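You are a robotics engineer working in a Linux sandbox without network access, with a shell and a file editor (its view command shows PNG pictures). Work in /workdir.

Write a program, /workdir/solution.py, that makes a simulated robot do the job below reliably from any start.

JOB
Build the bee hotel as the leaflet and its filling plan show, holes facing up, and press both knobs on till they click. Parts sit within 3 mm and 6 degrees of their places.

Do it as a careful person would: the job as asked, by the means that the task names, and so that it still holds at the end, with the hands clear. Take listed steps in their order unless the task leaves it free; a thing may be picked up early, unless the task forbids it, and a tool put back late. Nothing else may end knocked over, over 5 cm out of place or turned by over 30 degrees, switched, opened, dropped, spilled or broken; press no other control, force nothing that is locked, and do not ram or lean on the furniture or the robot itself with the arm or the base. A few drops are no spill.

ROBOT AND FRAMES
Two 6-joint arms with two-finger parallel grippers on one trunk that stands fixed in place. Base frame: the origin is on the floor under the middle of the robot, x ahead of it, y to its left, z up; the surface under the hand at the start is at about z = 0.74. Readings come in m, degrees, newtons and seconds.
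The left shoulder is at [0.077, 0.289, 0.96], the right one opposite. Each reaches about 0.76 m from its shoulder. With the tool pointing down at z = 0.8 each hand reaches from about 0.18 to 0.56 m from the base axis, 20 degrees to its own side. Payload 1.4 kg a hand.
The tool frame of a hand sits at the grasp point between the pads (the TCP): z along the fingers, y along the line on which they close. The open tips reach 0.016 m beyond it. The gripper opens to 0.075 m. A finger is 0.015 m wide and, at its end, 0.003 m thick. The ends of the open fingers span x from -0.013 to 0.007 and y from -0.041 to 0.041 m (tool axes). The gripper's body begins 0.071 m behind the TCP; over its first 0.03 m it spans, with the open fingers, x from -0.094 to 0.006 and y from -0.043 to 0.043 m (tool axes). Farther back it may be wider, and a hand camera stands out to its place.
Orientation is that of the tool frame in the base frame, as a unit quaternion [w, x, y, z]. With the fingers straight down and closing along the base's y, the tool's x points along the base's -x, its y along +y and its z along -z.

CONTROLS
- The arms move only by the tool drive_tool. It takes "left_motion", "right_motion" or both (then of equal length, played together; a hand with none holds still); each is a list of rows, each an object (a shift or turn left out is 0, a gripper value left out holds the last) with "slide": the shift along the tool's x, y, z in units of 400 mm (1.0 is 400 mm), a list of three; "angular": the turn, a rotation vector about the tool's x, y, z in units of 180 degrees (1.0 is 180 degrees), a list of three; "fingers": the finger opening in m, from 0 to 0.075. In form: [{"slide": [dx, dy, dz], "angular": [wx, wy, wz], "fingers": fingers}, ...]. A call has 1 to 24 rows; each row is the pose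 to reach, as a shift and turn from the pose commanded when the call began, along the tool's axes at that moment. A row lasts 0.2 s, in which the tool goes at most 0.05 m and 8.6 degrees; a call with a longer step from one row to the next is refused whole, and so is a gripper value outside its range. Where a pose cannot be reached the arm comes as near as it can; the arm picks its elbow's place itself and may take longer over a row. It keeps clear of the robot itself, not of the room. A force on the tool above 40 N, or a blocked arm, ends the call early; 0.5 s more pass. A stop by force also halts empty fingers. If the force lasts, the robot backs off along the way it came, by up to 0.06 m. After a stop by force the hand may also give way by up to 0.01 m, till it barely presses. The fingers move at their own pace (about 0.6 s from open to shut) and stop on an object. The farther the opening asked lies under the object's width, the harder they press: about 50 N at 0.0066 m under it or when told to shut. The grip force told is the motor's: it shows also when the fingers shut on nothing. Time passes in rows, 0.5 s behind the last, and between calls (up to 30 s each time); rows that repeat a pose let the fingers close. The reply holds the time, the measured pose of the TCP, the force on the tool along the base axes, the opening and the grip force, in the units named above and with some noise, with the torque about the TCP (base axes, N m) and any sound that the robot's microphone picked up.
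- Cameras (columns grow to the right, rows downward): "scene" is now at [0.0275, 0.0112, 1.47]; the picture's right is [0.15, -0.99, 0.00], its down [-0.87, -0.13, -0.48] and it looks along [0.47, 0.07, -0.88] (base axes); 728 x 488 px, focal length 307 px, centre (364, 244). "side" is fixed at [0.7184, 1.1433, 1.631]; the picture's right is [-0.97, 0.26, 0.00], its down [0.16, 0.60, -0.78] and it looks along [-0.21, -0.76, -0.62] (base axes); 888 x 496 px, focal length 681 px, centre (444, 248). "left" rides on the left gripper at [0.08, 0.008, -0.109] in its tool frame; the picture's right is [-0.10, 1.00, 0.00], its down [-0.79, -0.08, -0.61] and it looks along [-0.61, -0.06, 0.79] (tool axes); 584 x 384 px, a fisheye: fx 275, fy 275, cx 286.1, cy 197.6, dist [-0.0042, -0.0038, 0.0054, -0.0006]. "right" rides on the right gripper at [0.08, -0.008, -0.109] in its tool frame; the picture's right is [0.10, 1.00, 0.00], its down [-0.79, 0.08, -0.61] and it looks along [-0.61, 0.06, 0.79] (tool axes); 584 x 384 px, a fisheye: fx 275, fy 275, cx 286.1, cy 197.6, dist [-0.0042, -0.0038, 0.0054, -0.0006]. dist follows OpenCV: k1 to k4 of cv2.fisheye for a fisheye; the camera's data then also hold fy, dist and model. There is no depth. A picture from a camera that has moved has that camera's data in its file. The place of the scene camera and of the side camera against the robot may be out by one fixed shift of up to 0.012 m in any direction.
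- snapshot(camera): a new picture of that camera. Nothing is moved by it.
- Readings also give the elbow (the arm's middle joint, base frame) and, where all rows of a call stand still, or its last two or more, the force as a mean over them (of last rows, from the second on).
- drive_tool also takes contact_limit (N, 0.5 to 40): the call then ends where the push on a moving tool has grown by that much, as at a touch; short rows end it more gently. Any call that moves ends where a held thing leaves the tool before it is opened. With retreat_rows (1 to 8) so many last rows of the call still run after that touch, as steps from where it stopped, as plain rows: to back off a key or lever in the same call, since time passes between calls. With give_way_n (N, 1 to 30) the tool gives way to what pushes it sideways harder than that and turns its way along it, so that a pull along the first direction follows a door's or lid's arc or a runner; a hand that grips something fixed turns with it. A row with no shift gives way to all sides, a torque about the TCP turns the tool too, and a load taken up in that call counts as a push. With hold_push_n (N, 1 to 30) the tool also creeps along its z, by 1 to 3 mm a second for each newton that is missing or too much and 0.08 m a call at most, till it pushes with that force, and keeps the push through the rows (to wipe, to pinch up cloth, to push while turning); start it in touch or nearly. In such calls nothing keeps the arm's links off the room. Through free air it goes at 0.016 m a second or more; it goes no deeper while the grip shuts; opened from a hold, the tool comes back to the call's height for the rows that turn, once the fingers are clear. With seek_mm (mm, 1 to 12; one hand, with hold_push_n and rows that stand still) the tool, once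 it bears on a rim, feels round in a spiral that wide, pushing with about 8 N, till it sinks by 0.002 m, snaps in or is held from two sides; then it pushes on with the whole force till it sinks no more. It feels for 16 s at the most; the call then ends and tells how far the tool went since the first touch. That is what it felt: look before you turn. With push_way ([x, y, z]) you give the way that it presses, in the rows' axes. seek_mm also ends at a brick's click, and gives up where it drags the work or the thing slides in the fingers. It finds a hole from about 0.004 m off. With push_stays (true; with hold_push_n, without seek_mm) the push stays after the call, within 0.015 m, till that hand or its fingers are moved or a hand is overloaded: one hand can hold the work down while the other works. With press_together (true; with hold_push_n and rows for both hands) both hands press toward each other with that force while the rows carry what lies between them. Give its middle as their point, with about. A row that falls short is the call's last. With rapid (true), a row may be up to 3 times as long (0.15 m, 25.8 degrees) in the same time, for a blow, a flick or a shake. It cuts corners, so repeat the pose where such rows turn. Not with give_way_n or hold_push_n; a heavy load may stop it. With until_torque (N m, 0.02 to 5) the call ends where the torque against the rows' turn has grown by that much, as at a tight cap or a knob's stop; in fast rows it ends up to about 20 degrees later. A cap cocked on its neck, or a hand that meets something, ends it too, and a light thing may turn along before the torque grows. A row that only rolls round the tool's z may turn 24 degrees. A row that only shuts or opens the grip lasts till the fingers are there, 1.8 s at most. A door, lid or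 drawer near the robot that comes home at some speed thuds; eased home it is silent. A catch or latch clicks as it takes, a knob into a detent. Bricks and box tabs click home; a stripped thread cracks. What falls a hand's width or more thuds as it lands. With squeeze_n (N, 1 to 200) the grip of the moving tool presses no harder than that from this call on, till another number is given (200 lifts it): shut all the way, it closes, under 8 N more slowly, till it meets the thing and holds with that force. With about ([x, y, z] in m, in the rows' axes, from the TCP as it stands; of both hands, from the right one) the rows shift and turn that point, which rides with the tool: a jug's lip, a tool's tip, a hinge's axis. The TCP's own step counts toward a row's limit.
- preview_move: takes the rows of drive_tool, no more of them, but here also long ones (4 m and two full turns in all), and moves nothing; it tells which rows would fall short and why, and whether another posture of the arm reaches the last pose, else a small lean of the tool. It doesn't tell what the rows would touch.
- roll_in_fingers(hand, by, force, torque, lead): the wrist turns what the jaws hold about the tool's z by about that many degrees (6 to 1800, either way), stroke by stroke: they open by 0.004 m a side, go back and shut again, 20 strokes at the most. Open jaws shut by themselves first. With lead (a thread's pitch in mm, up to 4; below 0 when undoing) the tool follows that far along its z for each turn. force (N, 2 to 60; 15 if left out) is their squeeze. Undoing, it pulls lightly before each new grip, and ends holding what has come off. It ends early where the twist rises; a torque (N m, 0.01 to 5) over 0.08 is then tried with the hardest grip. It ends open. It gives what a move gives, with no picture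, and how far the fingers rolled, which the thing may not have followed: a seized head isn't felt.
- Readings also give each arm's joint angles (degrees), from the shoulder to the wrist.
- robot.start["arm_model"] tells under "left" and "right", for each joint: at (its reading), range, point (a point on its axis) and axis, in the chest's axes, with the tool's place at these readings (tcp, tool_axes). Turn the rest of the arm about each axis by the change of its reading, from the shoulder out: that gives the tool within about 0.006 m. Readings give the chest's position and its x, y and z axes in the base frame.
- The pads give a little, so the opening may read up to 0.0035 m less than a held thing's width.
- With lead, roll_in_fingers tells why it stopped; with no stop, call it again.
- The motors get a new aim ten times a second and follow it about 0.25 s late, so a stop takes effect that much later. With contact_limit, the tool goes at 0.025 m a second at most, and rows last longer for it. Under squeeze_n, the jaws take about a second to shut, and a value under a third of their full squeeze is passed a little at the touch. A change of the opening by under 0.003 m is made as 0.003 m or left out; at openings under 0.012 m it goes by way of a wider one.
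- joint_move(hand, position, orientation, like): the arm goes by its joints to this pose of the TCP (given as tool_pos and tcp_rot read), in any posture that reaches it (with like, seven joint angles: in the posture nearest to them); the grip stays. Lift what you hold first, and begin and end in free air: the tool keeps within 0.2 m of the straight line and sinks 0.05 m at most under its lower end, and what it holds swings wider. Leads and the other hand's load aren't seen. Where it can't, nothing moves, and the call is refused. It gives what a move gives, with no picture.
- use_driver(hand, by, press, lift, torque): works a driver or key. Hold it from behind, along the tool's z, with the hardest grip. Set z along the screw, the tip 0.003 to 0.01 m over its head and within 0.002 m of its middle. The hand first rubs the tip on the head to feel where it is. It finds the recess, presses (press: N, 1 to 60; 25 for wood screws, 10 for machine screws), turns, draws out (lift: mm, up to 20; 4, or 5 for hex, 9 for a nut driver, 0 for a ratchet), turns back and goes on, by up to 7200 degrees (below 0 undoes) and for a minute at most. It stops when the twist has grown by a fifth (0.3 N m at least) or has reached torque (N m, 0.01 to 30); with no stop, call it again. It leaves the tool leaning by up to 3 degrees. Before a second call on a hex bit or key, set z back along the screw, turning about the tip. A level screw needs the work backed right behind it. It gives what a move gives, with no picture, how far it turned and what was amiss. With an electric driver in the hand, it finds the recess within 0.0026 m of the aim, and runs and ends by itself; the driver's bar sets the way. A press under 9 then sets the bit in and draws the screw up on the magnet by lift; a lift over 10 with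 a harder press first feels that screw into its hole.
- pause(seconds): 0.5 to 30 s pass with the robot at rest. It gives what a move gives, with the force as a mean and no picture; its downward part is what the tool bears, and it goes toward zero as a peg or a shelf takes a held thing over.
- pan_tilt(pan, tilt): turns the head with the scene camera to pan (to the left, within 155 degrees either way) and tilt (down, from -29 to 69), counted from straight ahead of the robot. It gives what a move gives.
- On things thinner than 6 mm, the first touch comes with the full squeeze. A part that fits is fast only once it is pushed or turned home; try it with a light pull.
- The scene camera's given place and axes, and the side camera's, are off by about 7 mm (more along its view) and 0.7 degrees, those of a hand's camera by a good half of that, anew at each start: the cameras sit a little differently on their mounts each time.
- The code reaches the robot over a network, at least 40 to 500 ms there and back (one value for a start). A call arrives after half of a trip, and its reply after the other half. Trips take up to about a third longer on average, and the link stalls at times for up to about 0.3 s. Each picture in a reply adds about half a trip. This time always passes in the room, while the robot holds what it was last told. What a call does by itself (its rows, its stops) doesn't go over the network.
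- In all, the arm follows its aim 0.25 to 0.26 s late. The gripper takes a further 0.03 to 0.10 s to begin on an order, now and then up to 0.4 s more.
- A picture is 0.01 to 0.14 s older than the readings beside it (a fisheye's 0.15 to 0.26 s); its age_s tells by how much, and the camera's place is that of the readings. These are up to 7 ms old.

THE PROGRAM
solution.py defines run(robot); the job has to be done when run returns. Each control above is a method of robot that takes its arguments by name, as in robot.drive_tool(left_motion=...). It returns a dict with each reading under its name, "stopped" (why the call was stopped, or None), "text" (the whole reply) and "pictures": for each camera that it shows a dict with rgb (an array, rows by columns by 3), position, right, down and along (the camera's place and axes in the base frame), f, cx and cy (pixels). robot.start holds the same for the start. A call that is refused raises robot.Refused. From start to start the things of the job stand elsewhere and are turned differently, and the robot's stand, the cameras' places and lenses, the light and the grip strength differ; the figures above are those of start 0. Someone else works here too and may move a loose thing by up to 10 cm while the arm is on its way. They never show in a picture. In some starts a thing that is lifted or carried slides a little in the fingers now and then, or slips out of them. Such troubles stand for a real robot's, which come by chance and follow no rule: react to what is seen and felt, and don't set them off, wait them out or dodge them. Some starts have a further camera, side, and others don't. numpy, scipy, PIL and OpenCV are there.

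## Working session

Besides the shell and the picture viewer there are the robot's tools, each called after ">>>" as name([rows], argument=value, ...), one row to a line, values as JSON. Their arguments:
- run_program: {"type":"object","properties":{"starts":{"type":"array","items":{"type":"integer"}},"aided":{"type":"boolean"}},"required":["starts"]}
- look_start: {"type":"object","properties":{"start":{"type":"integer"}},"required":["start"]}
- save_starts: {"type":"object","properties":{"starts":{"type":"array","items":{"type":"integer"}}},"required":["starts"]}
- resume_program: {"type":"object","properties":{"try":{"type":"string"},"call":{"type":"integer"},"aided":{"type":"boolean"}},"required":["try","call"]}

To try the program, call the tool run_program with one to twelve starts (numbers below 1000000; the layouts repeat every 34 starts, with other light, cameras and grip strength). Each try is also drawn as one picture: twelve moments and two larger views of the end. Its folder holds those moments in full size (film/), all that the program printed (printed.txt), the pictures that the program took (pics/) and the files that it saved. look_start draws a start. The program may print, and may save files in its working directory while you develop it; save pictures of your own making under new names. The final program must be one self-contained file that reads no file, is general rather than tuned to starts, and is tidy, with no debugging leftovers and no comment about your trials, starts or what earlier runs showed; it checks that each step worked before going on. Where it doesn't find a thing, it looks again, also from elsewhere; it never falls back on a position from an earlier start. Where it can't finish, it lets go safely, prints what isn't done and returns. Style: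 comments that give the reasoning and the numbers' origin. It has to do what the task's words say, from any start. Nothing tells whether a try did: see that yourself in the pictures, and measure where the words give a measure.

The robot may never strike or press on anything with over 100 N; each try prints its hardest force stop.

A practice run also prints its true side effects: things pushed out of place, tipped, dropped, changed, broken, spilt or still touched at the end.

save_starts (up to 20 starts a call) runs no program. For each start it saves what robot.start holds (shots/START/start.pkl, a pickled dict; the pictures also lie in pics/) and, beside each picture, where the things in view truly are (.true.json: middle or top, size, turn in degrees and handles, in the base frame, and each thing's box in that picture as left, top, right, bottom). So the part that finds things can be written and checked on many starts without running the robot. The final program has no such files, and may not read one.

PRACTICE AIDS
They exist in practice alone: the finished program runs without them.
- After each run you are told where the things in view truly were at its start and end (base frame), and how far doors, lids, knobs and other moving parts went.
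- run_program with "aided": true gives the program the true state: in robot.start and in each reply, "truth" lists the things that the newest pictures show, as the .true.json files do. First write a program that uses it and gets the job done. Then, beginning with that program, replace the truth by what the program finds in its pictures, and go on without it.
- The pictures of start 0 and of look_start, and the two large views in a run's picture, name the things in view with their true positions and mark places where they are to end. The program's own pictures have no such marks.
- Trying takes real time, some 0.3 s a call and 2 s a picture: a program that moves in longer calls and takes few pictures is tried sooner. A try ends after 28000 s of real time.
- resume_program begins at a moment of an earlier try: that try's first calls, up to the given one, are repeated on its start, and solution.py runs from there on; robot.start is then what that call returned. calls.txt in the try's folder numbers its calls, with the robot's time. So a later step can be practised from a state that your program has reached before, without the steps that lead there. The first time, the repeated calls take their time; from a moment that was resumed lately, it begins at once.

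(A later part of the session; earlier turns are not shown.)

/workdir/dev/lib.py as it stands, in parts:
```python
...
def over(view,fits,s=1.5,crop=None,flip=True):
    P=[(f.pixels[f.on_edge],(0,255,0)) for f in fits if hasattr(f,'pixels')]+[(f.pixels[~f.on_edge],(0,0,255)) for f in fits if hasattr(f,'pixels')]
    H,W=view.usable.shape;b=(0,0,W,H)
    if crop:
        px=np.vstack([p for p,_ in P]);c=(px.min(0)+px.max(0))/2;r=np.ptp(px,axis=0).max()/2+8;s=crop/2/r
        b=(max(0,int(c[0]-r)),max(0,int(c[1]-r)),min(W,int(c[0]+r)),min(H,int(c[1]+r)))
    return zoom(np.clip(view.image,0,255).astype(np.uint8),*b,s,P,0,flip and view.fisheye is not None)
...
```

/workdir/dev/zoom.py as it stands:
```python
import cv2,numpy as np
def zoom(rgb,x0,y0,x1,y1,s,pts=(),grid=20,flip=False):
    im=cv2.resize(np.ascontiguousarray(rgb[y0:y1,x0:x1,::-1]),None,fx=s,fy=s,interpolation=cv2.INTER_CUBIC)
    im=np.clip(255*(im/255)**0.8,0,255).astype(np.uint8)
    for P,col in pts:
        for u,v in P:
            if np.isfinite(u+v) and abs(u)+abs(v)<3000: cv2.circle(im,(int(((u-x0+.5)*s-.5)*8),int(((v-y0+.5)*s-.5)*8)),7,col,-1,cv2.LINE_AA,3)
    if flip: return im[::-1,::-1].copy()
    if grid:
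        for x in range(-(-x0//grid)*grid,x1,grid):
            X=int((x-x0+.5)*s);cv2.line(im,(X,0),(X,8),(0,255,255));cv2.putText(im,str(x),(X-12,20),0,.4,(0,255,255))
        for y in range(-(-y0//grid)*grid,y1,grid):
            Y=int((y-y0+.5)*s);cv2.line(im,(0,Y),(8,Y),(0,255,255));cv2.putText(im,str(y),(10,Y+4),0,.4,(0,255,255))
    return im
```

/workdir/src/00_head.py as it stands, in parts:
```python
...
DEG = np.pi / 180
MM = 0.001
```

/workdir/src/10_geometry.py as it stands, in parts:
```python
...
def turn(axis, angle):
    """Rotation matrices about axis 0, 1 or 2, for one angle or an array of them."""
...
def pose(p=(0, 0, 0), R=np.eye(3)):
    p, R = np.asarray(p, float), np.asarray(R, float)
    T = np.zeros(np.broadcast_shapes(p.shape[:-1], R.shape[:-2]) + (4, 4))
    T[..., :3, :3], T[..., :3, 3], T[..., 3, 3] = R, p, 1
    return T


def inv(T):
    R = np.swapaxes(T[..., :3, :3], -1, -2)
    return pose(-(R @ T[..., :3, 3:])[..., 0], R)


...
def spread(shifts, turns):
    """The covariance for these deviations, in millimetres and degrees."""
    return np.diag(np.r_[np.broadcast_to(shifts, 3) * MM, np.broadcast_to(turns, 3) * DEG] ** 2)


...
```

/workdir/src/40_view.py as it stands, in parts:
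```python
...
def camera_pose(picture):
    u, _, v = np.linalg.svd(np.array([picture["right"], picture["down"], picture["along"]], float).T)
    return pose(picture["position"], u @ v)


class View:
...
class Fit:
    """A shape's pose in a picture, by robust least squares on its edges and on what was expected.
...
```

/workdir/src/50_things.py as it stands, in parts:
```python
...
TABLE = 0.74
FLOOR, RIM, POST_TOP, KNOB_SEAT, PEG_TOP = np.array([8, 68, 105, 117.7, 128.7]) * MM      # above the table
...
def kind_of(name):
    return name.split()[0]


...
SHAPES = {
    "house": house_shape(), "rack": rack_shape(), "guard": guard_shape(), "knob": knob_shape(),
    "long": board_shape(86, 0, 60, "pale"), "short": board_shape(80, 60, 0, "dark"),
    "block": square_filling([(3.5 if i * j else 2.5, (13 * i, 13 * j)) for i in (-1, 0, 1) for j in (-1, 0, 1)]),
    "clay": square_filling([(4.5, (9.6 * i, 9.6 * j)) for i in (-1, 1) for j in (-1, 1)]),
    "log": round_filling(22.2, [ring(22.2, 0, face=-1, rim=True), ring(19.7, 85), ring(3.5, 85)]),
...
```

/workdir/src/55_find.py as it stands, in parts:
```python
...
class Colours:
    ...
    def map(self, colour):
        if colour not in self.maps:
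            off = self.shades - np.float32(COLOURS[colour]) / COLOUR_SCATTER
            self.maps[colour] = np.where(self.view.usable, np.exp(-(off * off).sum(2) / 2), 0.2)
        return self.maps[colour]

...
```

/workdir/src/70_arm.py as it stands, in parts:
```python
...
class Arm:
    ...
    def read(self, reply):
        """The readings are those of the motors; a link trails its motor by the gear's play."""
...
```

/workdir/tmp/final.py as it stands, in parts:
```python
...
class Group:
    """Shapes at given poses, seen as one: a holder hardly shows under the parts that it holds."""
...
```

```bash
cd /workdir && sed -n 955,1105p solution.py; sed -n 1268,1430p solution.py
```

```text
            if entry in SIDE:
                self.zero[entry] = self.zero[entry] + step[slot]
            else:
                self.local[entry] = self.local[entry] @ motion(step[slot])


# ---------------------------------------------------------------------------------------------
# Looking: keeps the map true to what the cameras show.
# ---------------------------------------------------------------------------------------------

# Large things come first, since they hide the small ones and share their colours.
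KIT = ["leaflet", "plan", "house", "rack", *RACK_SLOTS, "guard", "clay", "reeds 1", "reeds 2", "reeds 3",
       "log 1", "log 2", "block 1", "block 2", "block 3", "knob 1", "knob 2"]
SYMMETRY = {"long": 2, "short": 2, "guard": 2, "block": 4, "clay": 4, "log": 24, "reeds": 24, "knob": 24}
# Which end has holes and within what radius; the most texture that a plain end shows there, and the
# least that a drilled one does (the spread of the brightness's logarithm at the scale of the holes).
DRILLED = {"knob": (-1, 7 * MM, 0.08, 0.1), **dict.fromkeys(("block", "clay", "log"), (1, 15 * MM, 0.024, 0.032))}
GOOD_MATCH = 0.55                               # true fits reach 0.7 to 0.95, false ones about 0.3
SLOT_PLAY = spread((3, 0.8, 0.3), (1.5, 0.2, 0.5))          # of a board in the rack


def is_small(name):
    return SYMMETRY.get(kind_of(name), 1) > 2


def is_upright(T):
    return T[2, 2] > np.cos(8 * DEG)


def is_near(A, B):
    """Within the task's 3 mm and 6 degrees, as far as a picture can tell."""
    error = motion_of(inv(A) @ B)
    return np.linalg.norm(error[:3]) < 3.5 * MM and np.linalg.norm(error[3:]) < 6 * DEG


def on_table(name, shift, yaw, T=np.eye(4)):
    """The doubt, in millimetres and degrees, of a thing at T that can only slide on a level top."""
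    back = adjoint(pose(R=T[:3, :3].T))
    spins_unseen = SYMMETRY.get(kind_of(name)) == 24 and abs(T[2, 2]) > 0.9
    return back @ spread((shift, shift, 0.4), (0.2, 0.2, 0.2 if spins_unseen else yaw)) @ back.T


def best_fit(view, shape, expected, doubt, screens):
    """A square seen askew fits badly in many ways, so a doubtful yaw is tried in three steps."""
    if doubt[5, 5] < (15 * DEG) ** 2:
        return Fit(view, shape, expected, doubt, screens)
    narrower = np.diag([1, 1, 1, 1, 1, 10 * DEG / np.sqrt(doubt[5, 5])])
    return max((Fit(view, shape, expected @ pose(R=turn(2, yaw * DEG)), narrower @ doubt @ narrower, screens)
                for yaw in (0, 30, -30)), key=lambda fit: fit.match)


class Eyes:
    def __init__(self, robot, world):
        self.robot, self.world, self.arms = robot, world, {}
        self.known, self.seen_close = ["robot"], set()
        self.once_lost = {}                     # parts that went missing, and where each was last for sure
        self.front = WORK_AREA[0][0]            # x of the table's near edge
        self.before = None                      # the scene camera's first view since a part was set down
        self.random = np.random.default_rng(0)
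        world.add("robot", None, np.eye(4), spread(0, 0))
        for hand in SIDE:                       # the mounts' errors are twice as large along the view
            world.add(hand + " camera", hand, MOUNT[hand], spread((4, 4, 8), 0.45))

    def picture(self, camera):
        picture = self.robot.snapshot(camera=camera)["pictures"][camera]
        view = View(picture, camera + " camera")
        if view.camera not in self.world.slot:
            self.world.add(view.camera, None, camera_pose(picture), spread((10, 10, 15), 0.9))
        return view

    def forget(self, name):
        if name in self.known:
            if name in self.seen_close or name not in self.once_lost:
                self.once_lost[name] = self.world.pose(name)
            self.known.remove(name)
            self.seen_close.discard(name)
            self.world.hang(name, None)

    def held_by(self, holder):
        return tuple(name for name in self.known if self.world.parent[name] == holder)

    def shape(self, name):
        parts = IN_RACK if name == "rack" and name not in self.known else {
            part: self.world.local[part] for part in self.held_by(name)}
        own = SHAPES[kind_of(name)]
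        return Group([(own, np.eye(4))] + [(SHAPES[kind_of(part)], T) for part, T in parts.items()]) if parts else own

    def bodies(self, without=()):
        return [(SHAPES[kind_of(name)], self.world.pose(name)) for name in self.known if name not in without]

    def screens(self, view, without):
        back = inv(self.world.pose(view.camera))
        grippers = [(gripper_shape(round(arm.width, 3))[0], arm.tool) for arm in self.arms.values()]
        # The robot's own deck is never measured, so all the errors of the map show against it.
        return [(shape, back @ T, (15 if shape is SHAPES["robot"] else 1.5) * MM)
                for shape, T in self.bodies(without) + grippers]

    def take_in(self, view, name, fit):
        """No shape is modelled perfectly: a fit is held no truer than 0.6 % of its distance."""
        ray = np.r_[inv(fit.pose)[:3, 3], 0, 0, 0]
        blur = spread(0.15, 0.2) + 0.006 ** 2 * np.outer(ray, ray)
        soften = np.linalg.inv(np.eye(6) + fit.weight @ blur)
        self.world.learn(view.camera, name, fit.pose, soften @ fit.weight, soften @ fit.pull)

    def fit(self, view, name, leeway):
        expected, doubt = self.world.expect(view.camera, name)
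        return best_fit(view, self.shape(name), expected, 2 * doubt + leeway + spread(0.7, 0.4),
                        self.screens(view, (name, *self.held_by(name))))

    def measure(self, view, name, *leeways, least=GOOD_MATCH):
        """Looks for a thing where it is expected, and allowing for each of the leeways in which it
        may have shifted.  A shift is believed only if it fits clearly better."""
        best, best_leeway = self.fit(view, name, 0), 0
        for leeway in leeways:
            if best.match < 0.85:
                fit = self.fit(view, name, leeway)
                if fit.match > best.match + 0.06:
                    best, best_leeway = fit, leeway
        if best.match < least:
            return False
        self.world.loosen(name, best_leeway)
        self.take_in(view, name, best)
        self.seen_close.add(name)
        return True

    def measure_house(self, view):
        """Under its parts and the guard's mesh a true fit falls to 0.6; a false one stays near 0.1."""
        return self.measure(view, "house", on_table("house", 8, 4), least=0.45)

    def in_sight(self, view, name):
        """Whether over a third of its outline should show; with less, a fit tells nothing."""
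        T, shape = self.world.between(view.camera, name)[0], SHAPES[kind_of(name)]
        shows = view.shows(T, shape.outline(inv(T)[:3, 3])[0], self.screens(view, (name,)))
        return shows.sum() > max(0.35 * len(shows), 2 * FEWEST_SAMPLES)

    def measure_fingers(self, view, hand):
        """The fingers' outlines tell how the camera truly sits on its mount."""
        expected, doubt = self.world.expect(view.camera, hand)
        fit = Fit(view, gripper_shape(round(self.arms[hand].width, 4))[1], expected, doubt + spread(0.5, 0.3))
        if fit.match >= GOOD_MATCH:
            self.take_in(view, hand, fit)

    def measure_around(self, view):
        """Refines the things near a hand that only the scene camera has seen so far."""
        places = {name: self.world.between(view.camera, name)[0] for name in self.known[1:]}
        for name in sorted(places, key=lambda name: np.linalg.norm(places[name][:3, 3])):
            T = places[name]
            in_view = view.usable[view.index(view.project(T[:3, 3]))] and np.linalg.norm(T[:3, 3]) < 0.42
            if in_view and name not in (*self.seen_close, "leaflet", "plan") and not self.world.parent[name]:
                self.measure(view, name)



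# ---------------------------------------------------------------------------------------------
# Driving an arm.  Its joints are springs with friction, so each is told to go as much farther as
# friction and load will hold it back.  Moves are planned in the joints and end slowly, since a
# joint that arrives fast coasts on by a few millimetres.
# ---------------------------------------------------------------------------------------------

STIFFNESS = np.array([80, 80, 80, 10, 10, 10])              # N m per radian, from pressing on the table
# From the lag of the readings behind the commands.  The second and third rows are for each metre
# of lever that the hand has on the joint.
FRICTION = np.array([0.25, 0.05, 0.38, 0.46, 0.42, 0.32]) * DEG
LOADED_FRICTION = np.array([0, 1.94, 0, 1.02, 0, 0]) * DEG
SAG = np.array([0, 0.52, 0, 0.88, 0, 0]) * DEG
BACKLASH = np.array([0.14, 0, 0, 0, 0, 0]) * DEG            # gravity keeps the other gears seated
ROW_SHIFT, ROW_TURN = 0.036, 6 * DEG                        # short of a row's limits, to leave room for the lead
FAST, STEADY, SLOW, CREEP = 1.0, 0.45, 0.1, 0.05            # top speeds, in such rows


class Setback(Exception):
    """A step did not work out; the robot gets clear, looks afresh and goes on from what it sees."""


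def strides(hand, way):
    """The length of each step of a way in the joints, in full rows."""
    tools = forward(hand, way)
    turns = Rotation.from_matrix(tools[1:, :3, :3] @ np.swapaxes(tools[:-1, :3, :3], 1, 2)).magnitude()
    turns = np.maximum(turns, abs(np.diff(way, axis=0)).max(1))
    shifts = np.linalg.norm(np.diff(tools[:, :3, 3], axis=0), axis=1)
    return np.maximum(shifts / ROW_SHIFT, turns / ROW_TURN) + 1e-6


def paced(length, top):
    """Fractions of a way (its length in full rows) after each row: gentle off, gentler in.
    The last row is a fiftieth of a full one, under a millimetre, which leaves nothing to coast."""
    count = 2
    while True:
        k = np.minimum(np.arange(count), 20)
        steps = np.minimum(top, np.minimum(0.08 * 1.8 ** k, 0.02 * 1.55 ** k[::-1]))
        if steps.sum() >= length:
            return np.cumsum(steps) / steps.sum()
        count += 1


class Arm:
    def __init__(self, robot, hand, world):
        self.robot, self.hand, self.world = robot, hand, world
        self.motors, self.seat, self.sounds = None, np.zeros(6), ""
        self.read(robot.start)
        self.aim, self.goal = self.motors, self.angles      # what the robot was told; where that should lead
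        self.lean = np.zeros(6)                             # the way each joint last slid, from -1 to 1
        self.trim = np.zeros(6)                             # what the lead proved to lack in this posture
        self.weight, self.push = 0.0, 0.0                   # newtons borne, and pressed down with
        self.opening = min(self.width, 0.075)

    def read(self, reply):
        """The readings are those of the motors; a link trails its motor by the gear's play."""
        w, x, y, z = reply[self.hand + "_tcp_rot"]
        motors = inverse(self.hand, pose(reply[self.hand + "_tool_pos"], Rotation.from_quat([x, y, z, w]).as_matrix()))
        if self.motors is not None:
            self.seat = np.clip(self.seat + motors - self.motors, -BACKLASH, BACKLASH)
        self.motors, self.angles, self.reply = motors, motors - self.seat, reply
        self.width = reply[self.hand + "_width"]
        self.sounds += str(reply.get("heard") or "")
        self.world.arm_moved(self.hand, self.angles)

    @property
    def tool(self):
        return self.world.pose(self.hand)

    def angles_for(self, T):
        """The readings at which the tool truly is at T, or as near as the joints' ranges allow."""
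        return np.clip(inverse(self.hand, T, 19 * DEG) - self.world.zero[self.hand], Q_LOW - DEG, Q_HIGH + DEG)

    def lead(self, q, push):
        """How far ahead the joints are aimed: against friction, and to bear the load or to press."""
        lever = levers(self.hand, q, forward(self.hand, q)[:3, 3])[2]
        friction = FRICTION + BACKLASH + LOADED_FRICTION * abs(lever)
        return friction * self.lean + (SAG + (self.weight - push) / STIFFNESS) * lever + self.trim

    def follow(self, way, top=FAST, opening=None, touching=False):
        """Goes through the angles in way: from the reading, or, when touching, from the last goal."""
        if not touching:
            self.trim = np.zeros(6)
        way = np.vstack([self.goal if touching else self.angles, way])
        lengths = np.r_[0, np.cumsum(strides(self.hand, way))]
        marks = paced(lengths[-1], top) * lengths[-1]
        aims, self.goal = [self.aim], way[0]
        for q in np.transpose([np.interp(marks, lengths, joint) for joint in way.T]):
            self.lean = np.clip(self.lean + (q - self.goal) / (0.05 * DEG), -1, 1)
            aim, self.goal = q + self.lead(q, self.push), q
            # Where a joint turns back its lead changes sides, and the row may grow too long.
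            rows = 1 + int(strides(self.hand, np.array([aims[-1], aim]))[0] / 1.3)
            aims.extend(np.linspace(aims[-1], aim, rows + 1)[1:])
        self.send(aims[1:], opening)

    def press(self, push):
        """Changes the downward push by two newtons a row, and holds it for a moment."""
        pushes = np.linspace(self.push, push, 2 + int(abs(push - self.push) / 2))[1:]
        self.push = push
        self.send([self.goal + self.lead(self.goal, push) for push in (*pushes, push, push)])

    def send(self, aims, opening=None):
        """As drive_tool wants them: 24 rows a call, in units of 0.4 m and half turns from the last aim."""
        self.opening = self.opening if opening is None else opening
        for first in range(0, len(aims), 24):
            some = aims[first:first + 24]
            steps = [motion_of(T) for T in inv(forward(self.hand, self.aim)) @ forward(self.hand, np.array(some))]
            rows = [{"slide": (step[:3] / 0.4).tolist(), "angular": (step[3:] / np.pi).tolist(),
                     "fingers": float(self.opening)} for step in steps]
            try:
                self.read(self.robot.drive_tool(**{self.hand + "_motion": rows}))
                trouble = self.reply["stopped"] or ("out of reach" if "out of reach" in self.reply["text"] else "")
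            except self.robot.Refused as refusal:
                trouble = str(refusal)
            self.aim = some[-1]
            if trouble:
                self.aim, self.goal, self.lean, self.push = self.motors, self.angles, np.zeros(6), 0.0
                if not self.reply["stopped"]:               # a stop makes the reading the command by itself
                    self.get_free()
                raise Setback(f"the {self.hand} arm's move was cut short ({trouble.split(';')[0]})")

    def grip(self, opening):
        """Three rows are the 0.6 s that the fingers take from open to shut."""
        self.send([self.aim] * 3, opening)

    def synchronise(self):
        """Rows count from the last command, which only a move by the joints sets outright."""
        T = forward(self.hand, self.aim)
        x, y, z, w = Rotation.from_matrix(T[:3, :3]).as_quat().tolist()
        try:
            self.read(self.robot.joint_move(hand=self.hand, position=T[:3, 3].tolist(), orientation=[w, x, y, z],
                                            like=self.reply[self.hand + "_joint angles"]))
        except self.robot.Refused:                          # the aim is then off by the lead, till next time
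            return False
        return True

    def get_free(self):
        """Too near the robot's body, an arm may only move away: back along its fingers, or ahead."""
        ahead, hemmed_in = self.tool[0, :3], "robot's body" in self.reply["text"]
        for way in (-UP, ahead - UP, ahead):
            if self.synchronise() and not hemmed_in:
                return
            self.read(self.robot.drive_tool(**{self.hand + "_motion": [{"slide": (unit(way) * 0.02 / 0.4).tolist()}]}))
            self.aim, self.goal, hemmed_in = self.motors, self.angles, False


# ---------------------------------------------------------------------------------------------
# Planning grips.  A grip is the tool's pose in the part's frame.  Its pitch and hand must serve
# both where the part is taken and where it goes; its yaw may differ by the part's symmetry.
# ---------------------------------------------------------------------------------------------

SAFE_HEIGHT = TABLE + 150 * MM                  # clears the knobs on their pegs by a centimetre
PITCHES = np.array([-15, -5, 5, 15, 24, 32, 40, 48, 57]) * DEG
TURNING_PITCHES = np.array([-48, -40, -32, -22, 0, 22, 32, 40, 48]) * DEG      # over a part that lies on its side
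PAD = np.array([-1, 0, 7]) * MM                 # the middle of the pads' ends
TIPS = np.array([[-3, 0, 16], [7, 0, 16]]) * MM

# For each kind: its width, the fingertips' height on it, and its weight in newtons.  The heights
# keep the tips 3 to 5 mm over what lies below them: the house's rim, the guard's bar, the table.
GRIPPING = {"long": (12 * MM, 38 * MM, 0.7), "short": (12 * MM, 38 * MM, 0.7), "guard": (14.2 * MM, 16 * MM, 0.7),
            "block": (44 * MM, 65 * MM, 1.0), "clay": (44 * MM, 65 * MM, 2.0), "log": (44 * MM, 65 * MM, 0.8),
            "reeds": (43 * MM, 65 * MM, 0.4), "knob": (24 * MM, 3 * MM, 0.1)}
```

```bash
cd /workdir && cat dev/mk.sh dev/final.py dev/rec.py dev/replay.py dev/ed.py; grep -n "#dbg" src/*.py; grep -n "" runs/031_start189/calls.txt | sed -n 1,5p; wc -l runs/031_start189/calls.txt
```

```text
#!/bin/bash
# mk.sh [extra dev files]: builds solution.py with the recorder
cd /workdir; cat src/*.py "$@" dev/opt.py dev/rec.py > solution.py; python3 -c "import ast;ast.parse(open('solution.py').read())"
# builds the final solution.py: src without the lines that end in #dbg
import glob,ast,re,collections,sys
text=''.join(open(f).read() for f in sorted(glob.glob('/workdir/src/*.py')))
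text=''.join(l for l in text.splitlines(True) if not l.rstrip().endswith('#dbg')).rstrip()+'\n'
tree=ast.parse(text)
open(sys.argv[1] if len(sys.argv)>1 else '/workdir/solution.py','w').write(text)
lines=text.splitlines();print(len(lines),'lines')
for i,l in enumerate(lines,1):
    if len(l)>120 or l!=l.rstrip(): print(i,len(l),l.strip())
used=collections.Counter(n.id for n in ast.walk(tree) if isinstance(n,ast.Name) and isinstance(n.ctx,ast.Load))
used+=collections.Counter(n.attr for n in ast.walk(tree) if isinstance(n,ast.Attribute) and isinstance(n.ctx,ast.Load))
defs={n.name for n in ast.walk(tree) if isinstance(n,(ast.FunctionDef,ast.ClassDef))}|{n.id for n in ast.walk(tree) if isinstance(n,ast.Name) and isinstance(n.ctx,ast.Store)}|{n.attr for n in ast.walk(tree) if isinstance(n,ast.Attribute) and isinstance(n.ctx,ast.Store)}
print('unused:',[d for d in defs if not used[d]])
import builtins
args={a.arg for n in ast.walk(tree) if isinstance(n,ast.arguments) for a in n.args+n.kwonlyargs+[x for x in(n.vararg,n.kwarg) if x]}
imps={(a.asname or a.name) for n in ast.walk(tree) if isinstance(n,(ast.Import,ast.ImportFrom)) for a in n.names}|{n.name for n in ast.walk(tree) if isinstance(n,ast.ExceptHandler)}
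print('undefined:',{n.id for n in ast.walk(tree) if isinstance(n,ast.Name)}-defs-args-imps-set(dir(builtins)))
for f in ast.walk(tree):
    if isinstance(f,ast.FunctionDef):
        ld={n.id for n in ast.walk(f) if isinstance(n,ast.Name) and isinstance(n.ctx,ast.Load)}
        st={n.id for n in ast.walk(f) if isinstance(n,ast.Name) and isinstance(n.ctx,ast.Store)}|{a.arg for a in f.args.args}
        if st-ld-{'_','self'}: print('unused in',f.name,st-ld-{'_','self'})


# ---- development only: records every call for offline replay
import pickle as _pk, traceback as _tb, time as _tm
_REC = None
def note(tag, **kw):
    if _REC is not None: _REC.log.append(dict(name='note', tag_=tag, kw=kw))
def off(T): return (motion_of(T) / np.r_[[MM] * 3, [DEG] * 3]).round(1)
def note_fit(eyes, view, name, fit, lw):
    note('fit', name=name, match=round(float(fit.match), 2), n=fit.samples, lw=bool(np.ndim(lw)), pic=_REC.npic,
         _px=getattr(fit, 'pixels', np.zeros((0, 2))).astype(np.float32), _on=getattr(fit, 'on_edge', None), _pose=fit.pose, _cam=view.camera)
def note_state(eyes):
    w = eyes.world
    note('state', _w=dict(parent=dict(w.parent), local=dict(w.local), slot=dict(w.slot), cov=w.cov.astype(np.float32), angles=dict(w.angles), zero=dict(w.zero)),
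         _known=list(eyes.known), _close=set(eyes.seen_close), _width={h: a.width for h, a in eyes.arms.items()}, _pic=_REC.npic)
class _Cap(Exception): pass
class _Rec:
    def __init__(s, robot):
        s.r = robot; s.start = robot.start; s.Refused = robot.Refused; s.log = []; s.npic = s.ncall = 0; s.add('start', {}, robot.start); s.t0=_tm.time()
    def add(s, name, kw, rep):
        d = dict(rep); d['pictures'] = {c: {k: v for k, v in p.items() if k != 'rgb'} for c, p in rep.get('pictures', {}).items()}
        s.npic += name == 'snapshot'
        s.log.append(dict(name=name, kw=kw, rep=d, wall=_tm.time()))
    def __getattr__(s, name):
        f = getattr(s.r, name)
        def call(**kw):
            s.ncall += 1
            if s.ncall > DBG.get('cap', 1150): raise _Cap()
            try: rep = f(**kw)
            except s.Refused as e:
                s.log.append(dict(name=name, kw=kw, refused=str(e))); raise
            s.add(name, kw, rep); return rep
        return call
_run = run
def run(robot):
    global _REC
    _REC = rec = _Rec(robot)
    _setup(robot)
    try: _run(rec)
    except _Cap:
        print('CALL CAP')
    except Exception:
        note('EXC', text=_tb.format_exc()); raise
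    finally:
        _pk.dump(rec.log, open('log.pkl', 'wb'))
# replay.py RUN START: runs the current sources against a recorded try, as far as the calls agree
exec(open('/workdir/dev/lib.py').read())
class Diverged(Exception): pass
class Replay:
    class Refused(Exception): pass
    def __init__(s,n,st,strict=True):
        s.L=[e for e in logof(n,st) if e['name']!='note'];s.start=s.L[0]['rep'];s.i=0;s.strict=strict;s.npic=0
        s.F=sorted((f for f in glob.glob(rundir(n,st)+'/pics/*.png') if not os.path.basename(f).startswith('000')),key=lambda f:int(os.path.basename(f).split('_')[0]))
    def __getattr__(s,name):
        def call(**kw):
            s.i+=1
            if s.i>=len(s.L): raise Diverged('end of log')
            e=s.L[s.i]
            if e['name']!=name: raise Diverged(f'call {s.i}: {name} instead of {e["name"]}')
            if 'refused' in e: raise s.Refused(e['refused'])
            rep=dict(e['rep'])
            if name=='snapshot':
                rep['pictures']={c:dict(p,rgb=cv2.imread(s.F[s.npic])[...,::-1].copy()) for c,p in rep['pictures'].items()};s.npic+=1
            return rep
        return call
NOTES=[];DBG={}
def note(tag,**kw): NOTES.append((tag,kw))
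def note_state(eyes): pass
def note_fit(eyes,view,name,fit,lw): NOTES.append(('fit',dict(name=name,fit=fit,view=view,lw=lw)))
if __name__=='__main__':
    R=Replay(int(sys.argv[1]),sys.argv[2])
    try: run(R)
    except Diverged as e: print('diverged',e)
    print(' '.join(f"{k['name']}:{k['fit'].match:.2f}" for t,k in NOTES[-30:] if t=='fit'))
import os
os.chdir('/workdir')
def sub(f,a,b,c=1):
    f=[x for x in os.listdir('src') if x.startswith(str(f))][0];f='src/'+f
    s=open(f).read(); assert a in s,(f,a); open(f,'w').write(s.replace(a,b,c))
def between(f,a,b,new):
    f=[x for x in os.listdir('src') if x.startswith(str(f))][0];f='src/'+f
    s=open(f).read(); i=s.index(a); j=s.index(b,i) if b else len(s); open(f,'w').write(s[:i]+new+s[j:])
src/65_eyes.py:63:        note_state(self)  #dbg
src/65_eyes.py:114:        note_fit(self, view, name, best, best_leeway)  #dbg
src/65_eyes.py:136:        note_fit(self, view, hand, fit, 0)  #dbg
src/65_eyes.py:197:        note_fit(self, view, name, fit, best_merit)  #dbg
src/65_eyes.py:230:            note_fit(self, view, name, fit, 0)  #dbg
src/65_eyes.py:236:                note("in house", part=name, parent=self.world.parent[name], off=off(inv(house @ T) @ fit.pose))  #dbg
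src/65_eyes.py:262:        note_fit(self, newest.view, name, fit, 0); note("fallen", part=name, merit=support * 100, flat=doubt[2, 2] != 16e-6, at=put(self.world.pose(name), middle_of(name)) / MM, z=self.world.pose(name)[:3, 2])  #dbg
src/65_eyes.py:281:        note("ends", part=name, facing=facing * 100, ratio=texture * 1000)  #dbg
src/65_eyes.py:315:        if doubtful: note("missing", text=str(doubtful))  #dbg
src/70_arm.py:116:                note("SHORT", text=trouble[:90] + str(self.reply.get(self.hand + " hand fell short", "")), _text=self.reply["text"])  #dbg
src/82_hand.py:138:        if narrow: note("approach", n=narrow, margin=margins.max())  #dbg
src/82_hand.py:152:        note("grip", part=part, width=self.width / MM, off=off(inv(target()) @ self.tool))  #dbg
src/82_hand.py:173:        note_fit(self.eyes, view, self.part, fit, 0); note("held", part=self.part, loose=fit is loose, off=off(inv(self.gripped) @ mount @ fit.pose))  #dbg
src/86_insert.py:83:        note("at", part=self.part, off=off(inv(self.place()) @ self.world.pose(self.part) @ inv(self.spin)), force=self.hand.reply[self.hand.hand + "_wrist_force"])  #dbg
src/86_insert.py:120:        note("hover", sides=self.sides, room=rooms[self.sides])  #dbg
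src/86_insert.py:127:        note("trim", trim=self.hand.trim / DEG * 10, miss=self.hand.miss(self.tools(self.key)) / MM)  #dbg
src/86_insert.py:135:        note("wiggle")  #dbg
src/86_insert.py:145:        self.height()  #dbg
src/86_insert.py:167:                    self.height()  #dbg
src/86_insert.py:183:        note("placed", part=self.part, off=off(inv(seated) @ self.world.local[self.part]))  #dbg
src/86_insert.py:196:            note("retry")  #dbg
src/90_build.py:181:        note("draw", part=board, pull=pull / MM)  #dbg
src/90_build.py:198:        note("choose", part=part, hand=side, pitch=(PITCHES if len(grips.poses) == 9 else np.tile(TURNING_PITCHES, 4))[pitch] / DEG, i=pitch, n=len(grips.poses) + (grips is not upright_grips(kind_of(part)) and len(grips.poses) == 9), take=takes[side, pitch], leave=leaves[side, pitch], to=seat.holder or seat.pose[:2, 3] / MM, lie=seat.lie[2, 2])  #dbg
src/90_build.py:306:                    note("SETBACK", text=str(setback))  #dbg
src/90_build.py:310:                if DBG.get("go on"): continue  #dbg
src/90_build.py:312:            if DBG.get("until") == title: return  #dbg
1:1 5.5 s drive_tool
2:2 6.9 s drive_tool
3:3 7.8 s joint_move
4:4 13.3 s drive_tool
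5:5 14.7 s drive_tool
495 runs/031_start189/calls.txt
```

```bash
cd /workdir && cat dev/lib.py | head -60; ls runs/031_start189/pics/*.png | sed 's/.*\///' | tr '\n' ' '; cat runs/031_start189/pics/527_right.json; sed -n 335,365p solution.py; sed -n 452,482p solution.py
```

```text
# dev helpers on top of the src modules
import glob,pickle,json,time,sys,os
for _f in sorted(glob.glob('/workdir/src/*.py')): exec(compile(open(_f).read(),_f,'exec'))
exec(open('/workdir/dev/zoom.py').read())
sys.path.insert(0,'/workdir/dev'); from mont import mont
from scipy.spatial import cKDTree
np.set_printoptions(precision=4,suppress=True,linewidth=170)
def rundir(n,s=None): return glob.glob(f'/workdir/runs/{n:03d}_start{"*" if s is None else s}')[0]
def logof(n,s=None): return pickle.load(open(rundir(n,s)+'/log.pkl','rb'))
def truth(s):
    th={}
    for f in glob.glob(f'/workdir/shots/{s}/pics/*.true.json'):
        for t in json.load(open(f))['things']: th[(t['name'],tuple(t['centre']))]=t
    return list(th.values())
def shot(s): return pickle.load(open(f'/workdir/shots/{s}/start.pkl','rb'))
def snaps(n,s=None):
    """(call, camera, picture, last readings, truth) for each snapshot of a run"""
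    L=logof(n,s);d=rundir(n,s);out=[]
    if 'tag' in L[0]:
        for i,e in enumerate(L):
            if 'left_width' in e: rd=e
            if i and e['pics']:
                for c,p in e['pics'].items(): out.append((i,c,p,rd,e.get('truth')))
        return out
    F=sorted((f for f in glob.glob(d+'/pics/*.png') if not os.path.basename(f).startswith('000')),key=lambda f:int(os.path.basename(f).split('_')[0]))
    for i,e in enumerate(L):
        if 'rep' not in e: continue
        if 'left_width' in e['rep']: rd=e['rep']
        if e['name']=='snapshot':
            for c,p in e['rep']['pictures'].items():
                f=F.pop(0) if F else None
                if f and c in f: out.append((i,c,dict(p,rgb=cv2.imread(f)[...,::-1].copy()),rd,e['rep'].get('truth')))
    return out
def toolof(rd,h):
    w,x,y,z=rd[h+'_tcp_rot'];return pose(rd[h+'_tool_pos'],Rotation.from_quat([x,y,z,w]).as_matrix())
def tpose(t): return pose([t['centre'][0],t['centre'][1],t['foot_top_z'][0]],turn(2,t.get('yaw',0)*DEG))
def over(view,fits,s=1.5,crop=None,flip=True):
    P=[(f.pixels[f.on_edge],(0,255,0)) for f in fits if hasattr(f,'pixels')]+[(f.pixels[~f.on_edge],(0,0,255)) for f in fits if hasattr(f,'pixels')]
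    H,W=view.usable.shape;b=(0,0,W,H)
    if crop:
        px=np.vstack([p for p,_ in P]);c=(px.min(0)+px.max(0))/2;r=np.ptp(px,axis=0).max()/2+8;s=crop/2/r
        b=(max(0,int(c[0]-r)),max(0,int(c[1]-r)),min(W,int(c[0]+r)),min(H,int(c[1]+r)))
    return zoom(np.clip(view.image,0,255).astype(np.uint8),*b,s,P,0,flip and view.fisheye is not None)
def bundle(build,P,views,free,plan=(3,3,2,2,1.5,1,1,1),prior=2.):
    """views: [[(view,arg,screens)],T,T0,C]; build(P,arg)->Shape; parameters in mm"""
    P=dict(P);P0=dict(P);n=len(free)
    for sig in plan:
        H=np.eye(n)/prior**2;b=np.array([P0[k]-P[k] for k in free])/prior**2;st=[];qs=[];cache={}
        for grp,T,T0,C in views:
            W0=np.linalg.inv(C);A=W0.copy();B=np.zeros((6,n));a=W0@motion_of(inv(T)@T0)
            for view,arg,scr in grp:
                if arg not in cache: cache[arg]=[build(P,arg)]+[build({**P,k:P[k]+0.01},arg) for k in free]
                M=cache[arg];X,D=view.showing(M[0],T,scr)
                if len(X)<8: continue
                uv,nn,J=view.linearised(T,X,D);J=(nn[:,None]@J)[:,0];r,g=view.nearest_edges(uv,nn,sig);w=g**2/(g**2+36)/(1+(r/(0.8*sig))**2)**2
                qs.append(np.mean((abs(r)<1)&(g>4)));K=[]
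                for m in M[1:]:
                    Y=m.outline(inv(T)[:3,3])[0];d,i=cKDTree(Y).query(X);K.append(((Y[i]-X)*J[:,:3]).sum(1)/0.01*(d<1e-4))
                K=np.array(K).T;A+=J.T@(J*w[:,None]);B+=J.T@(K*w[:,None]);a+=J.T@(w*r);H+=K.T@(K*w[:,None]);b+=K.T@(w*r)
            Ai=np.linalg.inv(A);H-=B.T@Ai@B;b-=B.T@Ai@a;st.append((Ai,a,B))
000_left.png 000_right.png 000_scene.png 000_side.png 010_scene.png 014_left.png 021_right.png 025_scene.png 029_right.png 032_right.png 041_right.png 045_right.png 063_right.png 069_scene.png 072_right.png 075_right.png 082_right.png 086_right.png 104_right.png 110_scene.png 113_right.png 115_right.png 122_right.png 125_right.png 135_right.png 141_scene.png 144_right.png 146_right.png 153_right.png 155_right.png 166_right.png 171_scene.png 174_right.png 176_right.png 182_right.png 184_right.png 196_right.png 202_scene.png 205_left.png 207_left.png 214_left.png 216_left.png 227_left.png 232_scene.png 235_right.png 237_right.png 243_right.png 246_right.png 256_right.png 262_scene.png 265_left.png 267_left.png 273_left.png 276_left.png 286_left.png 292_scene.png 295_right.png 297_right.png 302_right.png 304_right.png 316_right.png 321_scene.png 324_left.png 326_left.png 331_left.png 333_left.png 344_left.png 349_scene.png 352_right.png 354_right.png 359_right.png 361_right.png 373_right.png 378_scene.png 381_right.png 383_right.png 389_right.png 392_right.png 404_right.png 409_scene.png 412_right.png 414_right.png 419_right.png 421_right.png 431_right.png 436_scene.png 439_left.png 441_left.png 446_left.png 448_left.png 456_left.png 462_scene.png 464_left.png 466_left.png 472_left.png 474_left.png 486_left.png 492_scene.png 495_left.png 497_left.png 502_left.png 504_left.png 509_left.png 514_scene.png 517_right.png 519_right.png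 525_right.png 527_right.png 539_right.png {"position": [0.4677, -0.2751, 0.9751], "right": [-0.9936, -0.0955, -0.0613], "down": [-0.0997, 0.4771, 0.8732], "along": [-0.0541, 0.8736, -0.4836], "f": 275.0, "cx": 286.1, "cy": 197.6, "fy": 275.0, "dist": [-0.0042, -0.0038, 0.0054, -0.0006], "model": "fisheye", "age_s": 0.229}def camera_pose(picture):
    u, _, v = np.linalg.svd(np.array([picture["right"], picture["down"], picture["along"]], float).T)
    return pose(picture["position"], u @ v)


class View:
    def __init__(self, picture, camera=None):
        self.camera = camera
        self.focal = np.float32([picture["f"], picture.get("fy", picture["f"])])
        self.centre = np.float32([picture["cx"], picture["cy"]])
        self.fisheye = np.float32([1, *picture["dist"]])[::-1] if picture.get("model") == "fisheye" else None
        self.image = cv2.GaussianBlur(np.asarray(picture["rgb"], np.float32), (0, 0), 0.7)
        self.usable = np.zeros(self.image.shape[:2], bool)
        self.usable[4:-4, 4:-4] = True
        if self.fisheye is not None:            # its picture ends in black 290 pixels from the centre
            rows, columns = np.indices(self.usable.shape)
            self.usable &= np.hypot(columns - self.centre[0], rows - self.centre[1]) < 280
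        self.fields = {}

    def project(self, points):
        if self.fisheye is None:
            return points[..., :2] / np.maximum(points[..., 2:], 1e-6) * self.focal + self.centre
        off = np.hypot(points[..., 0], points[..., 1]) + 1e-12
        angle = np.arctan2(off, points[..., 2])
        angle = angle * np.polyval(self.fisheye, np.minimum(angle * angle, 2))
        return points[..., :2] * (angle / off)[..., None] * self.focal + self.centre

    def index(self, pixels):
        rows, columns = self.usable.shape
        return (np.clip(pixels[..., 1] + 0.5, 0, rows - 1).astype(int),
                np.clip(pixels[..., 0] + 0.5, 0, columns - 1).astype(int))
class Fit:
    """A shape's pose in a picture, by robust least squares on its edges and on what was expected.

    weight and pull are the normal equations of the edges alone, about the pose found; match is
    the share of the outline that lies on an edge.
    """

    def __init__(self, view, shape, expected, doubt, screens=()):
        self.pose = search(view, shape, expected, doubt, screens)
        self.weight, self.pull, self.match, self.samples = np.zeros((6, 6)), np.zeros(6), 0.0, 0
        trust = np.linalg.inv(doubt)
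        for scatter in (3, 2, 1.5, 1, 1):
            points, directions = view.showing(shape, self.pose, screens)
            self.samples = len(points)
            if self.samples < FEWEST_SAMPLES:
                self.match = 0.0
                return
            self.pixels, normals, rate = view.linearised(self.pose, points, directions)
            rate = (normals[:, None] @ rate)[:, 0]
            offset, contrast = view.nearest_edges(self.pixels, normals, scatter)
            back, step = motion_of(inv(self.pose) @ expected), np.zeros(6)
            for _ in range(4):
                # Faint edges (the grain is worth about 3 levels) and far ones count for little.
                share = contrast ** 2 / (contrast ** 2 + 36) / (1 + (2 * (offset - rate @ step) / scatter) ** 2) ** 2
                self.weight = rate.T @ (rate * share[:, None])
                step = np.linalg.solve(self.weight + trust, rate.T @ (share * offset) + trust @ back)
            self.pose, offset = self.pose @ motion(step), offset - rate @ step
            self.pull = rate.T @ (share * offset)
            self.on_edge = (abs(offset) < 1) & (contrast > 4)
            self.match = self.on_edge.mean()
```

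```bash
cd /workdir && cat > dev/x_meas.py <<'EOF'
exec(open('/workdir/dev/lib.py').read())
d='/workdir/runs/031_start189/pics/'
H=pose([0.46,-0.05,TABLE])
def P(x,y,yaw=0,z=FLOOR): return pose([x-0.46,y+0.05,z],turn(2,yaw*DEG))
parts={'long a':P(0.489,-0.049,90),'long b':P(0.43,-0.049,90),'short a':P(0.46,-0.02),'short b':P(0.46,-0.078),
 'block a':P(0.518,-0.107),'clay':P(0.402,-0.049),'block b':P(0.401,0.009),'block c':P(0.402,-0.109),
 'log mid':P(0.459,-0.048),'log b':P(0.518,0.008),'reeds a':P(0.517,-0.048),'reeds b':P(0.461,-0.109),'reeds c':P(0.459,0.009)}
ims=[]
for f in ['316_right','331_left','344_left','359_right','361_right','373_right','389_right','392_right','404_right','419_right','421_right','431_right']:
    p=json.load(open(d+f+'.json'));p['rgb']=cv2.imread(d+f+'.png')[...,::-1].copy()
    v=View(p);C=camera_pose(p)
    have=[k for k in parts if not k.startswith('reeds') or f=='431_right']
    if f=='316_right': have=[k for k in have if k!='log b']
    G=Group([(SHAPES['house'],np.eye(4))]+[(SHAPES[kind_of(k)],parts[k]) for k in have])
    g=Fit(v,G,inv(C)@H,spread(20,4))
    g=Fit(v,G,g.pose,spread(4,1.5))
    scr=lambda wo:[(SHAPES[kind_of(k)],g.pose@parts[k],1.5*MM) for k in have if k!=wo]
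    h=Fit(v,SHAPES['house'],g.pose,spread(1.5,0.7),scr(None))
    out=[]
    for k in ('log mid','short a','short b'):
        l=Fit(v,SHAPES[kind_of(k)],h.pose@parts[k],spread((2,2,0.2),(0.1,0.1,0.1)),scr(k)+[(SHAPES['house'],h.pose,1.5*MM)])
        out.append(f"{k} {l.match:.2f} n{l.samples} {((inv(h.pose)@l.pose)[:3,3]/MM).round(1)}")
        if k=='log mid': ims.append(over(v,[h,l],crop=400))
    print(f,f'{g.match:.2f} {h.match:.2f}',*out,sep=' | ')
EOF
python3 dev/x_meas.py
```

```text
316_right | 0.77 0.85 | log mid 1.00 n61 [-1.   2.7  8. ] | short a 0.92 n37 [ 0.  30.4  8. ] | short b 0.71 n41 [ -0.  -27.7   8. ]
331_left | 0.78 0.73 | log mid 0.98 n58 [-1.1  2.2  8. ] | short a 0.89 n18 [-0.  30.4  8. ] | short b 0.91 n32 [ -0.  -27.2   8. ]
344_left | 0.84 0.91 | log mid 0.98 n57 [-1.1  2.2  8. ] | short a 0.80 n35 [ 0.  30.4  8. ] | short b 1.00 n23 [ -0.  -27.2   8. ]
359_right | 0.73 0.78 | log mid 0.95 n62 [-1.6  3.1  8. ] | short a 1.00 n24 [-0.  30.3  8. ] | short b 0.00 n3 [ -0. -28.   8.]
361_right | 0.74 0.74 | log mid 0.97 n59 [-1.4  3.3  8. ] | short a 0.67 n24 [ 0.  30.2  8. ] | short b 0.90 n29 [ -0.3 -27.9   8. ]
373_right | 0.84 0.88 | log mid 0.97 n58 [-1.2  3.3  8. ] | short a 0.79 n24 [-0.  29.9  8. ] | short b 0.94 n31 [  0.  -27.9   8. ]
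389_right | 0.83 0.84 | log mid 0.00 n10 [-1.  2.  8.] | short a 0.90 n21 [ 0.  30.1  8. ] | short b 0.00 n0 [ -0. -28.   8.]
392_right | 0.71 0.64 | log mid 1.00 n37 [-0.3  3.6  8. ] | short a 0.48 n23 [ 0.  30.6  8. ] | short b 0.00 n0 [  0. -28.   8.]
404_right | 0.79 0.87 | log mid 0.92 n73 [-1.4  2.9  8. ] | short a 0.73 n22 [-0.  30.2  8. ] | short b 1.00 n23 [ -0.  -27.9   8. ]
419_right | 0.75 0.82 | log mid 0.00 n9 [-1.  2.  8.] | short a 0.56 n18 [-0.  29.4  8. ] | short b 0.86 n14 [ -0.  -27.5   8. ]
421_right | 0.77 0.81 | log mid 1.00 n55 [-1.   2.2  8. ] | short a 0.72 n25 [-0.  30.4  8. ] | short b 0.65 n20 [ -0. -28.   8.]
431_right | 0.85 0.92 | log mid 1.00 n55 [-0.9  2.2  8. ] | short a 0.81 n27 [-0.  30.1  8. ] | short b 0.00 n10 [ -0. -28.   8.]
```

```bash
cd /workdir && ls -d runs/*/log.pkl | sed 's/runs\/\([0-9]*\)_.*/\1/' | sort | uniq -c | tr '\n' ' '; cat dev/opt.py; sed -n 78,86p src/86_insert.py; sed -n 140,200p src/86_insert.py
```

```text
      1 004       1 005       1 006       1 007       1 008       8 009      12 010       2 011       2 012      12 013       1 014       6 015       8 016       4 017       5 018      12 019       8 020      12 021      12 022      12 023      12 024      12 025      12 026      12 027      12 028       6 029 DBG = {}
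def _setup(robot):
    pass
        tools = self.tools(self.keys)
        return min(self.hand.joint_room(tools).min(), self.hand.free_room(tools, self.hand.width, bodies).min())

    def height(self):
        """Of the part over the rim, in millimetres."""
        note("at", part=self.part, off=off(inv(self.place()) @ self.world.pose(self.part) @ inv(self.spin)), force=self.hand.reply[self.hand.hand + "_wrist_force"])  #dbg
        return ((self.world.pose(self.part) @ inv(self.spin))[2, 3] - self.place()[2, 3] - self.seat.entry) / MM

    def look(self):

    def enter(self):
        """True once the part is down; a knob need only be over its peg, since it is pressed later."""
        floor = -self.seat.entry / MM
        down = -2.5 if self.seat.snaps else floor + 2.5
        self.height()  #dbg
        self.lead_through(self.keys[1:], CREEP)
        radii, before = [4.5, 7], floor
        while (height := self.height()) > down and self.seat.holder:
            if height < max(self.key[2] + 3, before - 8):   # it has followed, or lags but still sinks
                self.lead_through([[0, 0, max(height - 20, floor - 4), 0, 0, 0]], SLOW)
            elif height < min(floor + 7, -12):              # nothing is there to stop it but the floor
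                break
            elif radii:
                self.jiggle(height, radii.pop(0))
            else:
                return False
            before = height
        return True

    def press_home(self):
        """Presses harder and harder; true if the click is heard."""
        try:
            self.lead_through([[0, 0, -self.seat.entry / MM, 0, 0, 0]], CREEP)
            for push in PRESSES:
                if "snap" not in self.hand.sounds:
                    self.hand.press(push)
                    self.height()  #dbg
            self.hand.press(0)
        except Setback:                                     # a hard push may end as "blocked"
            if "snap" not in self.hand.sounds and not self.hand.check_grip():
                raise
        return "snap" in self.hand.sounds

    def release(self):
        """Lets go, and checks from above that the part sits within the task's 3 mm and 6 degrees."""
        seat, seated = self.seat, self.seat.pose @ self.spin
        self.hand.let_go(seat.holder, seated, spread(1, 1) if seat.holder else on_table(self.part, 2, 2, seated))
        view = self.eyes.picture(self.hand.hand)
        if seat.holder:
            self.eyes.measure_house(view)
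        if self.eyes.measure(view, self.part, spread((2, 2, 10), 3)):
            self.eyes.before = None
        note("placed", part=self.part, off=off(inv(seated) @ self.world.local[self.part]))  #dbg
        # A click is surer than a picture, and a pull on a knob that is fast would lift the house.
        if seat.holder and not seat.snaps and not is_near(seated, self.world.local[self.part]):
            self.eyes.forget(self.part)                     # it is looked at again, and taken out if need be
            raise Setback(f"{self.part} does not seem to be seated")

    def carry_out(self):
        self.hand.sounds = ""
        for _ in range(4):
            home = self.hover() and self.enter() and (not self.seat.snaps or self.press_home())
            self.world.loosen("house", spread((1, 1, 0), (0, 0, 0.5)))
            if home:
                return self.release()
            note("retry")  #dbg
            self.hand.rise()
        raise Setback(f"{self.part} does not go in")
```

```bash
cd /workdir && cat > dev/x_bias.py <<'EOF'
exec(open('/workdir/dev/lib.py').read())
rows=[]
for n in map(int,sys.argv[1:]):
  for d in sorted(glob.glob(f'/workdir/runs/{n:03d}_start*')):
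    if not os.path.exists(d+'/log.pkl'): continue
    L=pickle.load(open(d+'/log.pkl','rb'))
    sides=at=None;ch=None;wig=0;state=None
    N=[e for e in L if e['name']=='note']
    for i,e in enumerate(N):
        t,k=e['tag_'],e['kw']
        if t=='choose': ch=k;wig=0;ats=[]
        if t=='hover': sides=k['sides'];ats=[]
        if t=='at': at=k['off'];ats.append(at)
        if t=='wiggle': wig+=1
        if t=='placed' and ch and isinstance(ch['to'],str) and kind_of(k['part']) in('block','clay','log','reeds'):
            st=next((x['kw'] for x in N[i:] if x['tag_']=='state'),None)
            if st is None or st['_w']['parent'].get(k['part'])!='house': continue
            p=st['_w']['local'][k['part']][:2,3]/MM;cell=np.round(p/58);o=p-58*cell
            rows.append((d[-12:],k['part'],ch['hand'],ch['pitch'],wig,cell,np.array(sides),np.array(at[:2]),o,np.array(at)))
pickle.dump(rows,open('/tmp/bias.pkl','wb'))
print(len(rows))
for kind in ('block','clay','log','reeds'):
    R=[r for r in rows if kind_of(r[1])==kind]
    S=np.array([r[6] for r in R]);A=np.array([r[7] for r in R]);O=np.array([r[8] for r in R])
    print(kind,len(R),'off*sides',(O*S).mean(0).round(2),(O*S).std(0).round(2),'| at*sides',(A*S).mean(0).round(2),(A*S).std(0).round(2),'| corr',[round(np.corrcoef(A[:,j],O[:,j])[0,1],2) for j in(0,1)],'| mean',O.mean(0).round(2),'norm pct',np.percentile(np.linalg.norm(O,axis=1),[50,90,99,100]).round(1))
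for r in sorted(rows,key=lambda r:-np.linalg.norm(r[8]))[:15]: print(r[:5],r[5],r[6],r[7],r[8].round(1))
EOF
python3 dev/x_bias.py 18 19 20 21 22 23 24 25 26 27 28 29
```

```text
Traceback (most recent call last):
  File "/workdir/dev/x_bias.py", line 15, in <module>
    if t=='placed' and ch and isinstance(ch['to'],str) and kind_of(k['part']) in('block','clay','log','reeds'):
                                         ~~^^^^^^
KeyError: 'to'
```

```bash
cd /workdir && sed -i "s/isinstance(ch\['to'\],str)/isinstance(ch.get('to','house'),str)/" dev/x_bias.py && python3 dev/x_bias.py 19 20 21 22 23 24 25 26 27 28 29
```

```text
801
block 282 off*sides [-0.13 -0.13] [0.3  0.26] | at*sides [-0.   -0.28] [0.79 0.83] | corr [np.float64(0.46), np.float64(0.44)] | mean [ 0.11 -0.06] norm pct [0.4 0.6 0.8 1. ]
clay 99 off*sides [-0.31 -0.06] [0.2  0.34] | at*sides [-0.31 -0.9 ] [0.63 0.99] | corr [np.float64(0.59), np.float64(0.66)] | mean [ 0.07 -0.02] norm pct [0.5 0.7 0.9 1.1]
log 178 off*sides [-0.01 -0.24] [0.39 0.46] | at*sides [ 0.16 -0.68] [1.02 1.16] | corr [np.float64(0.62), np.float64(0.77)] | mean [-0.1  -0.07] norm pct [0.5 1.  1.4 1.5]
reeds 242 off*sides [-0.03 -0.07] [0.33 0.32] | at*sides [ 0.27 -0.41] [0.99 0.94] | corr [np.float64(0.47), np.float64(0.55)] | mean [0.1  0.03] norm pct [0.3 0.7 1.4 2.2]
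('024_start139', 'reeds 2', np.int64(1), np.float64(14.999999999999998), 0) [0. 1.] [-1 -1] [-1.5  1.1] [ 1.  -1.9]
('024_start159', 'reeds 1', np.int64(1), np.float64(14.999999999999998), 0) [0. 1.] [-1 -1] [-0.2  0.5] [ 0.5 -1.8]
('019_start107', 'reeds 1', np.int64(1), np.float64(48.0), 0) [1. 0.] [-1 -1] [-1.5 -0.8] [-1.7  0. ]
('025_start135', 'log 2', np.int64(1), np.float64(14.999999999999998), 0) [ 0. -0.] [-1  1] [ 1. -2.] [ 0.4 -1.5]
('024_start146', 'log 2', np.int64(1), np.float64(14.999999999999998), 0) [ 0. -0.] [-1  1] [ 1.9 -1.7] [ 0.7 -1.2]
('s/023_start8', 'log 1', np.int64(0), np.float64(32.0), 0) [1. 1.] [1 1] [-0.8 -1.2] [-1.3 -0.3]
('021_start105', 'log 2', np.int64(1), np.float64(14.999999999999998), 0) [0. 0.] [ 1 -1] [1.3 1.6] [0.1 1.3]
('s/023_start2', 'log 2', np.int64(1), np.float64(14.999999999999998), 0) [-0.  0.] [ 1 -1] [0.3 2.7] [-0.1  1.3]
('026_start145', 'log 1', np.int64(0), np.float64(14.999999999999998), 0) [0. 0.] [-1  1] [-0.   2.3] [0.7 1. ]
('027_start161', 'log 2', np.int64(0), np.float64(14.999999999999998), 0) [-0. -0.] [1 1] [ 1.4 -2. ] [-0.1 -1.2]
('025_start132', 'log 2', np.int64(1), np.float64(24.0), 2) [ 0. -0.] [-1  1] [ 2.4 -1.9] [ 0.3 -1.2]
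('021_start124', 'log 1', np.int64(0), np.float64(24.0), 0) [1. 1.] [1 1] [-0.4 -3. ] [-0.9 -0.8]
('/028_start17', 'log 2', np.int64(1), np.float64(14.999999999999998), 0) [-0.  0.] [ 1 -1] [0.6 2.1] [-0.2  1.2]
('s/023_start1', 'log 1', np.int64(0), np.float64(14.999999999999998), 0) [1. 1.] [-1  1] [-0.2 -2.3] [-0.4 -1.1]
('s/023_start4', 'clay', np.int64(0), np.float64(57.0), 0) [-1. -0.] [-1  1] [ 2.5 -0.5] [ 1.1 -0.1]
```

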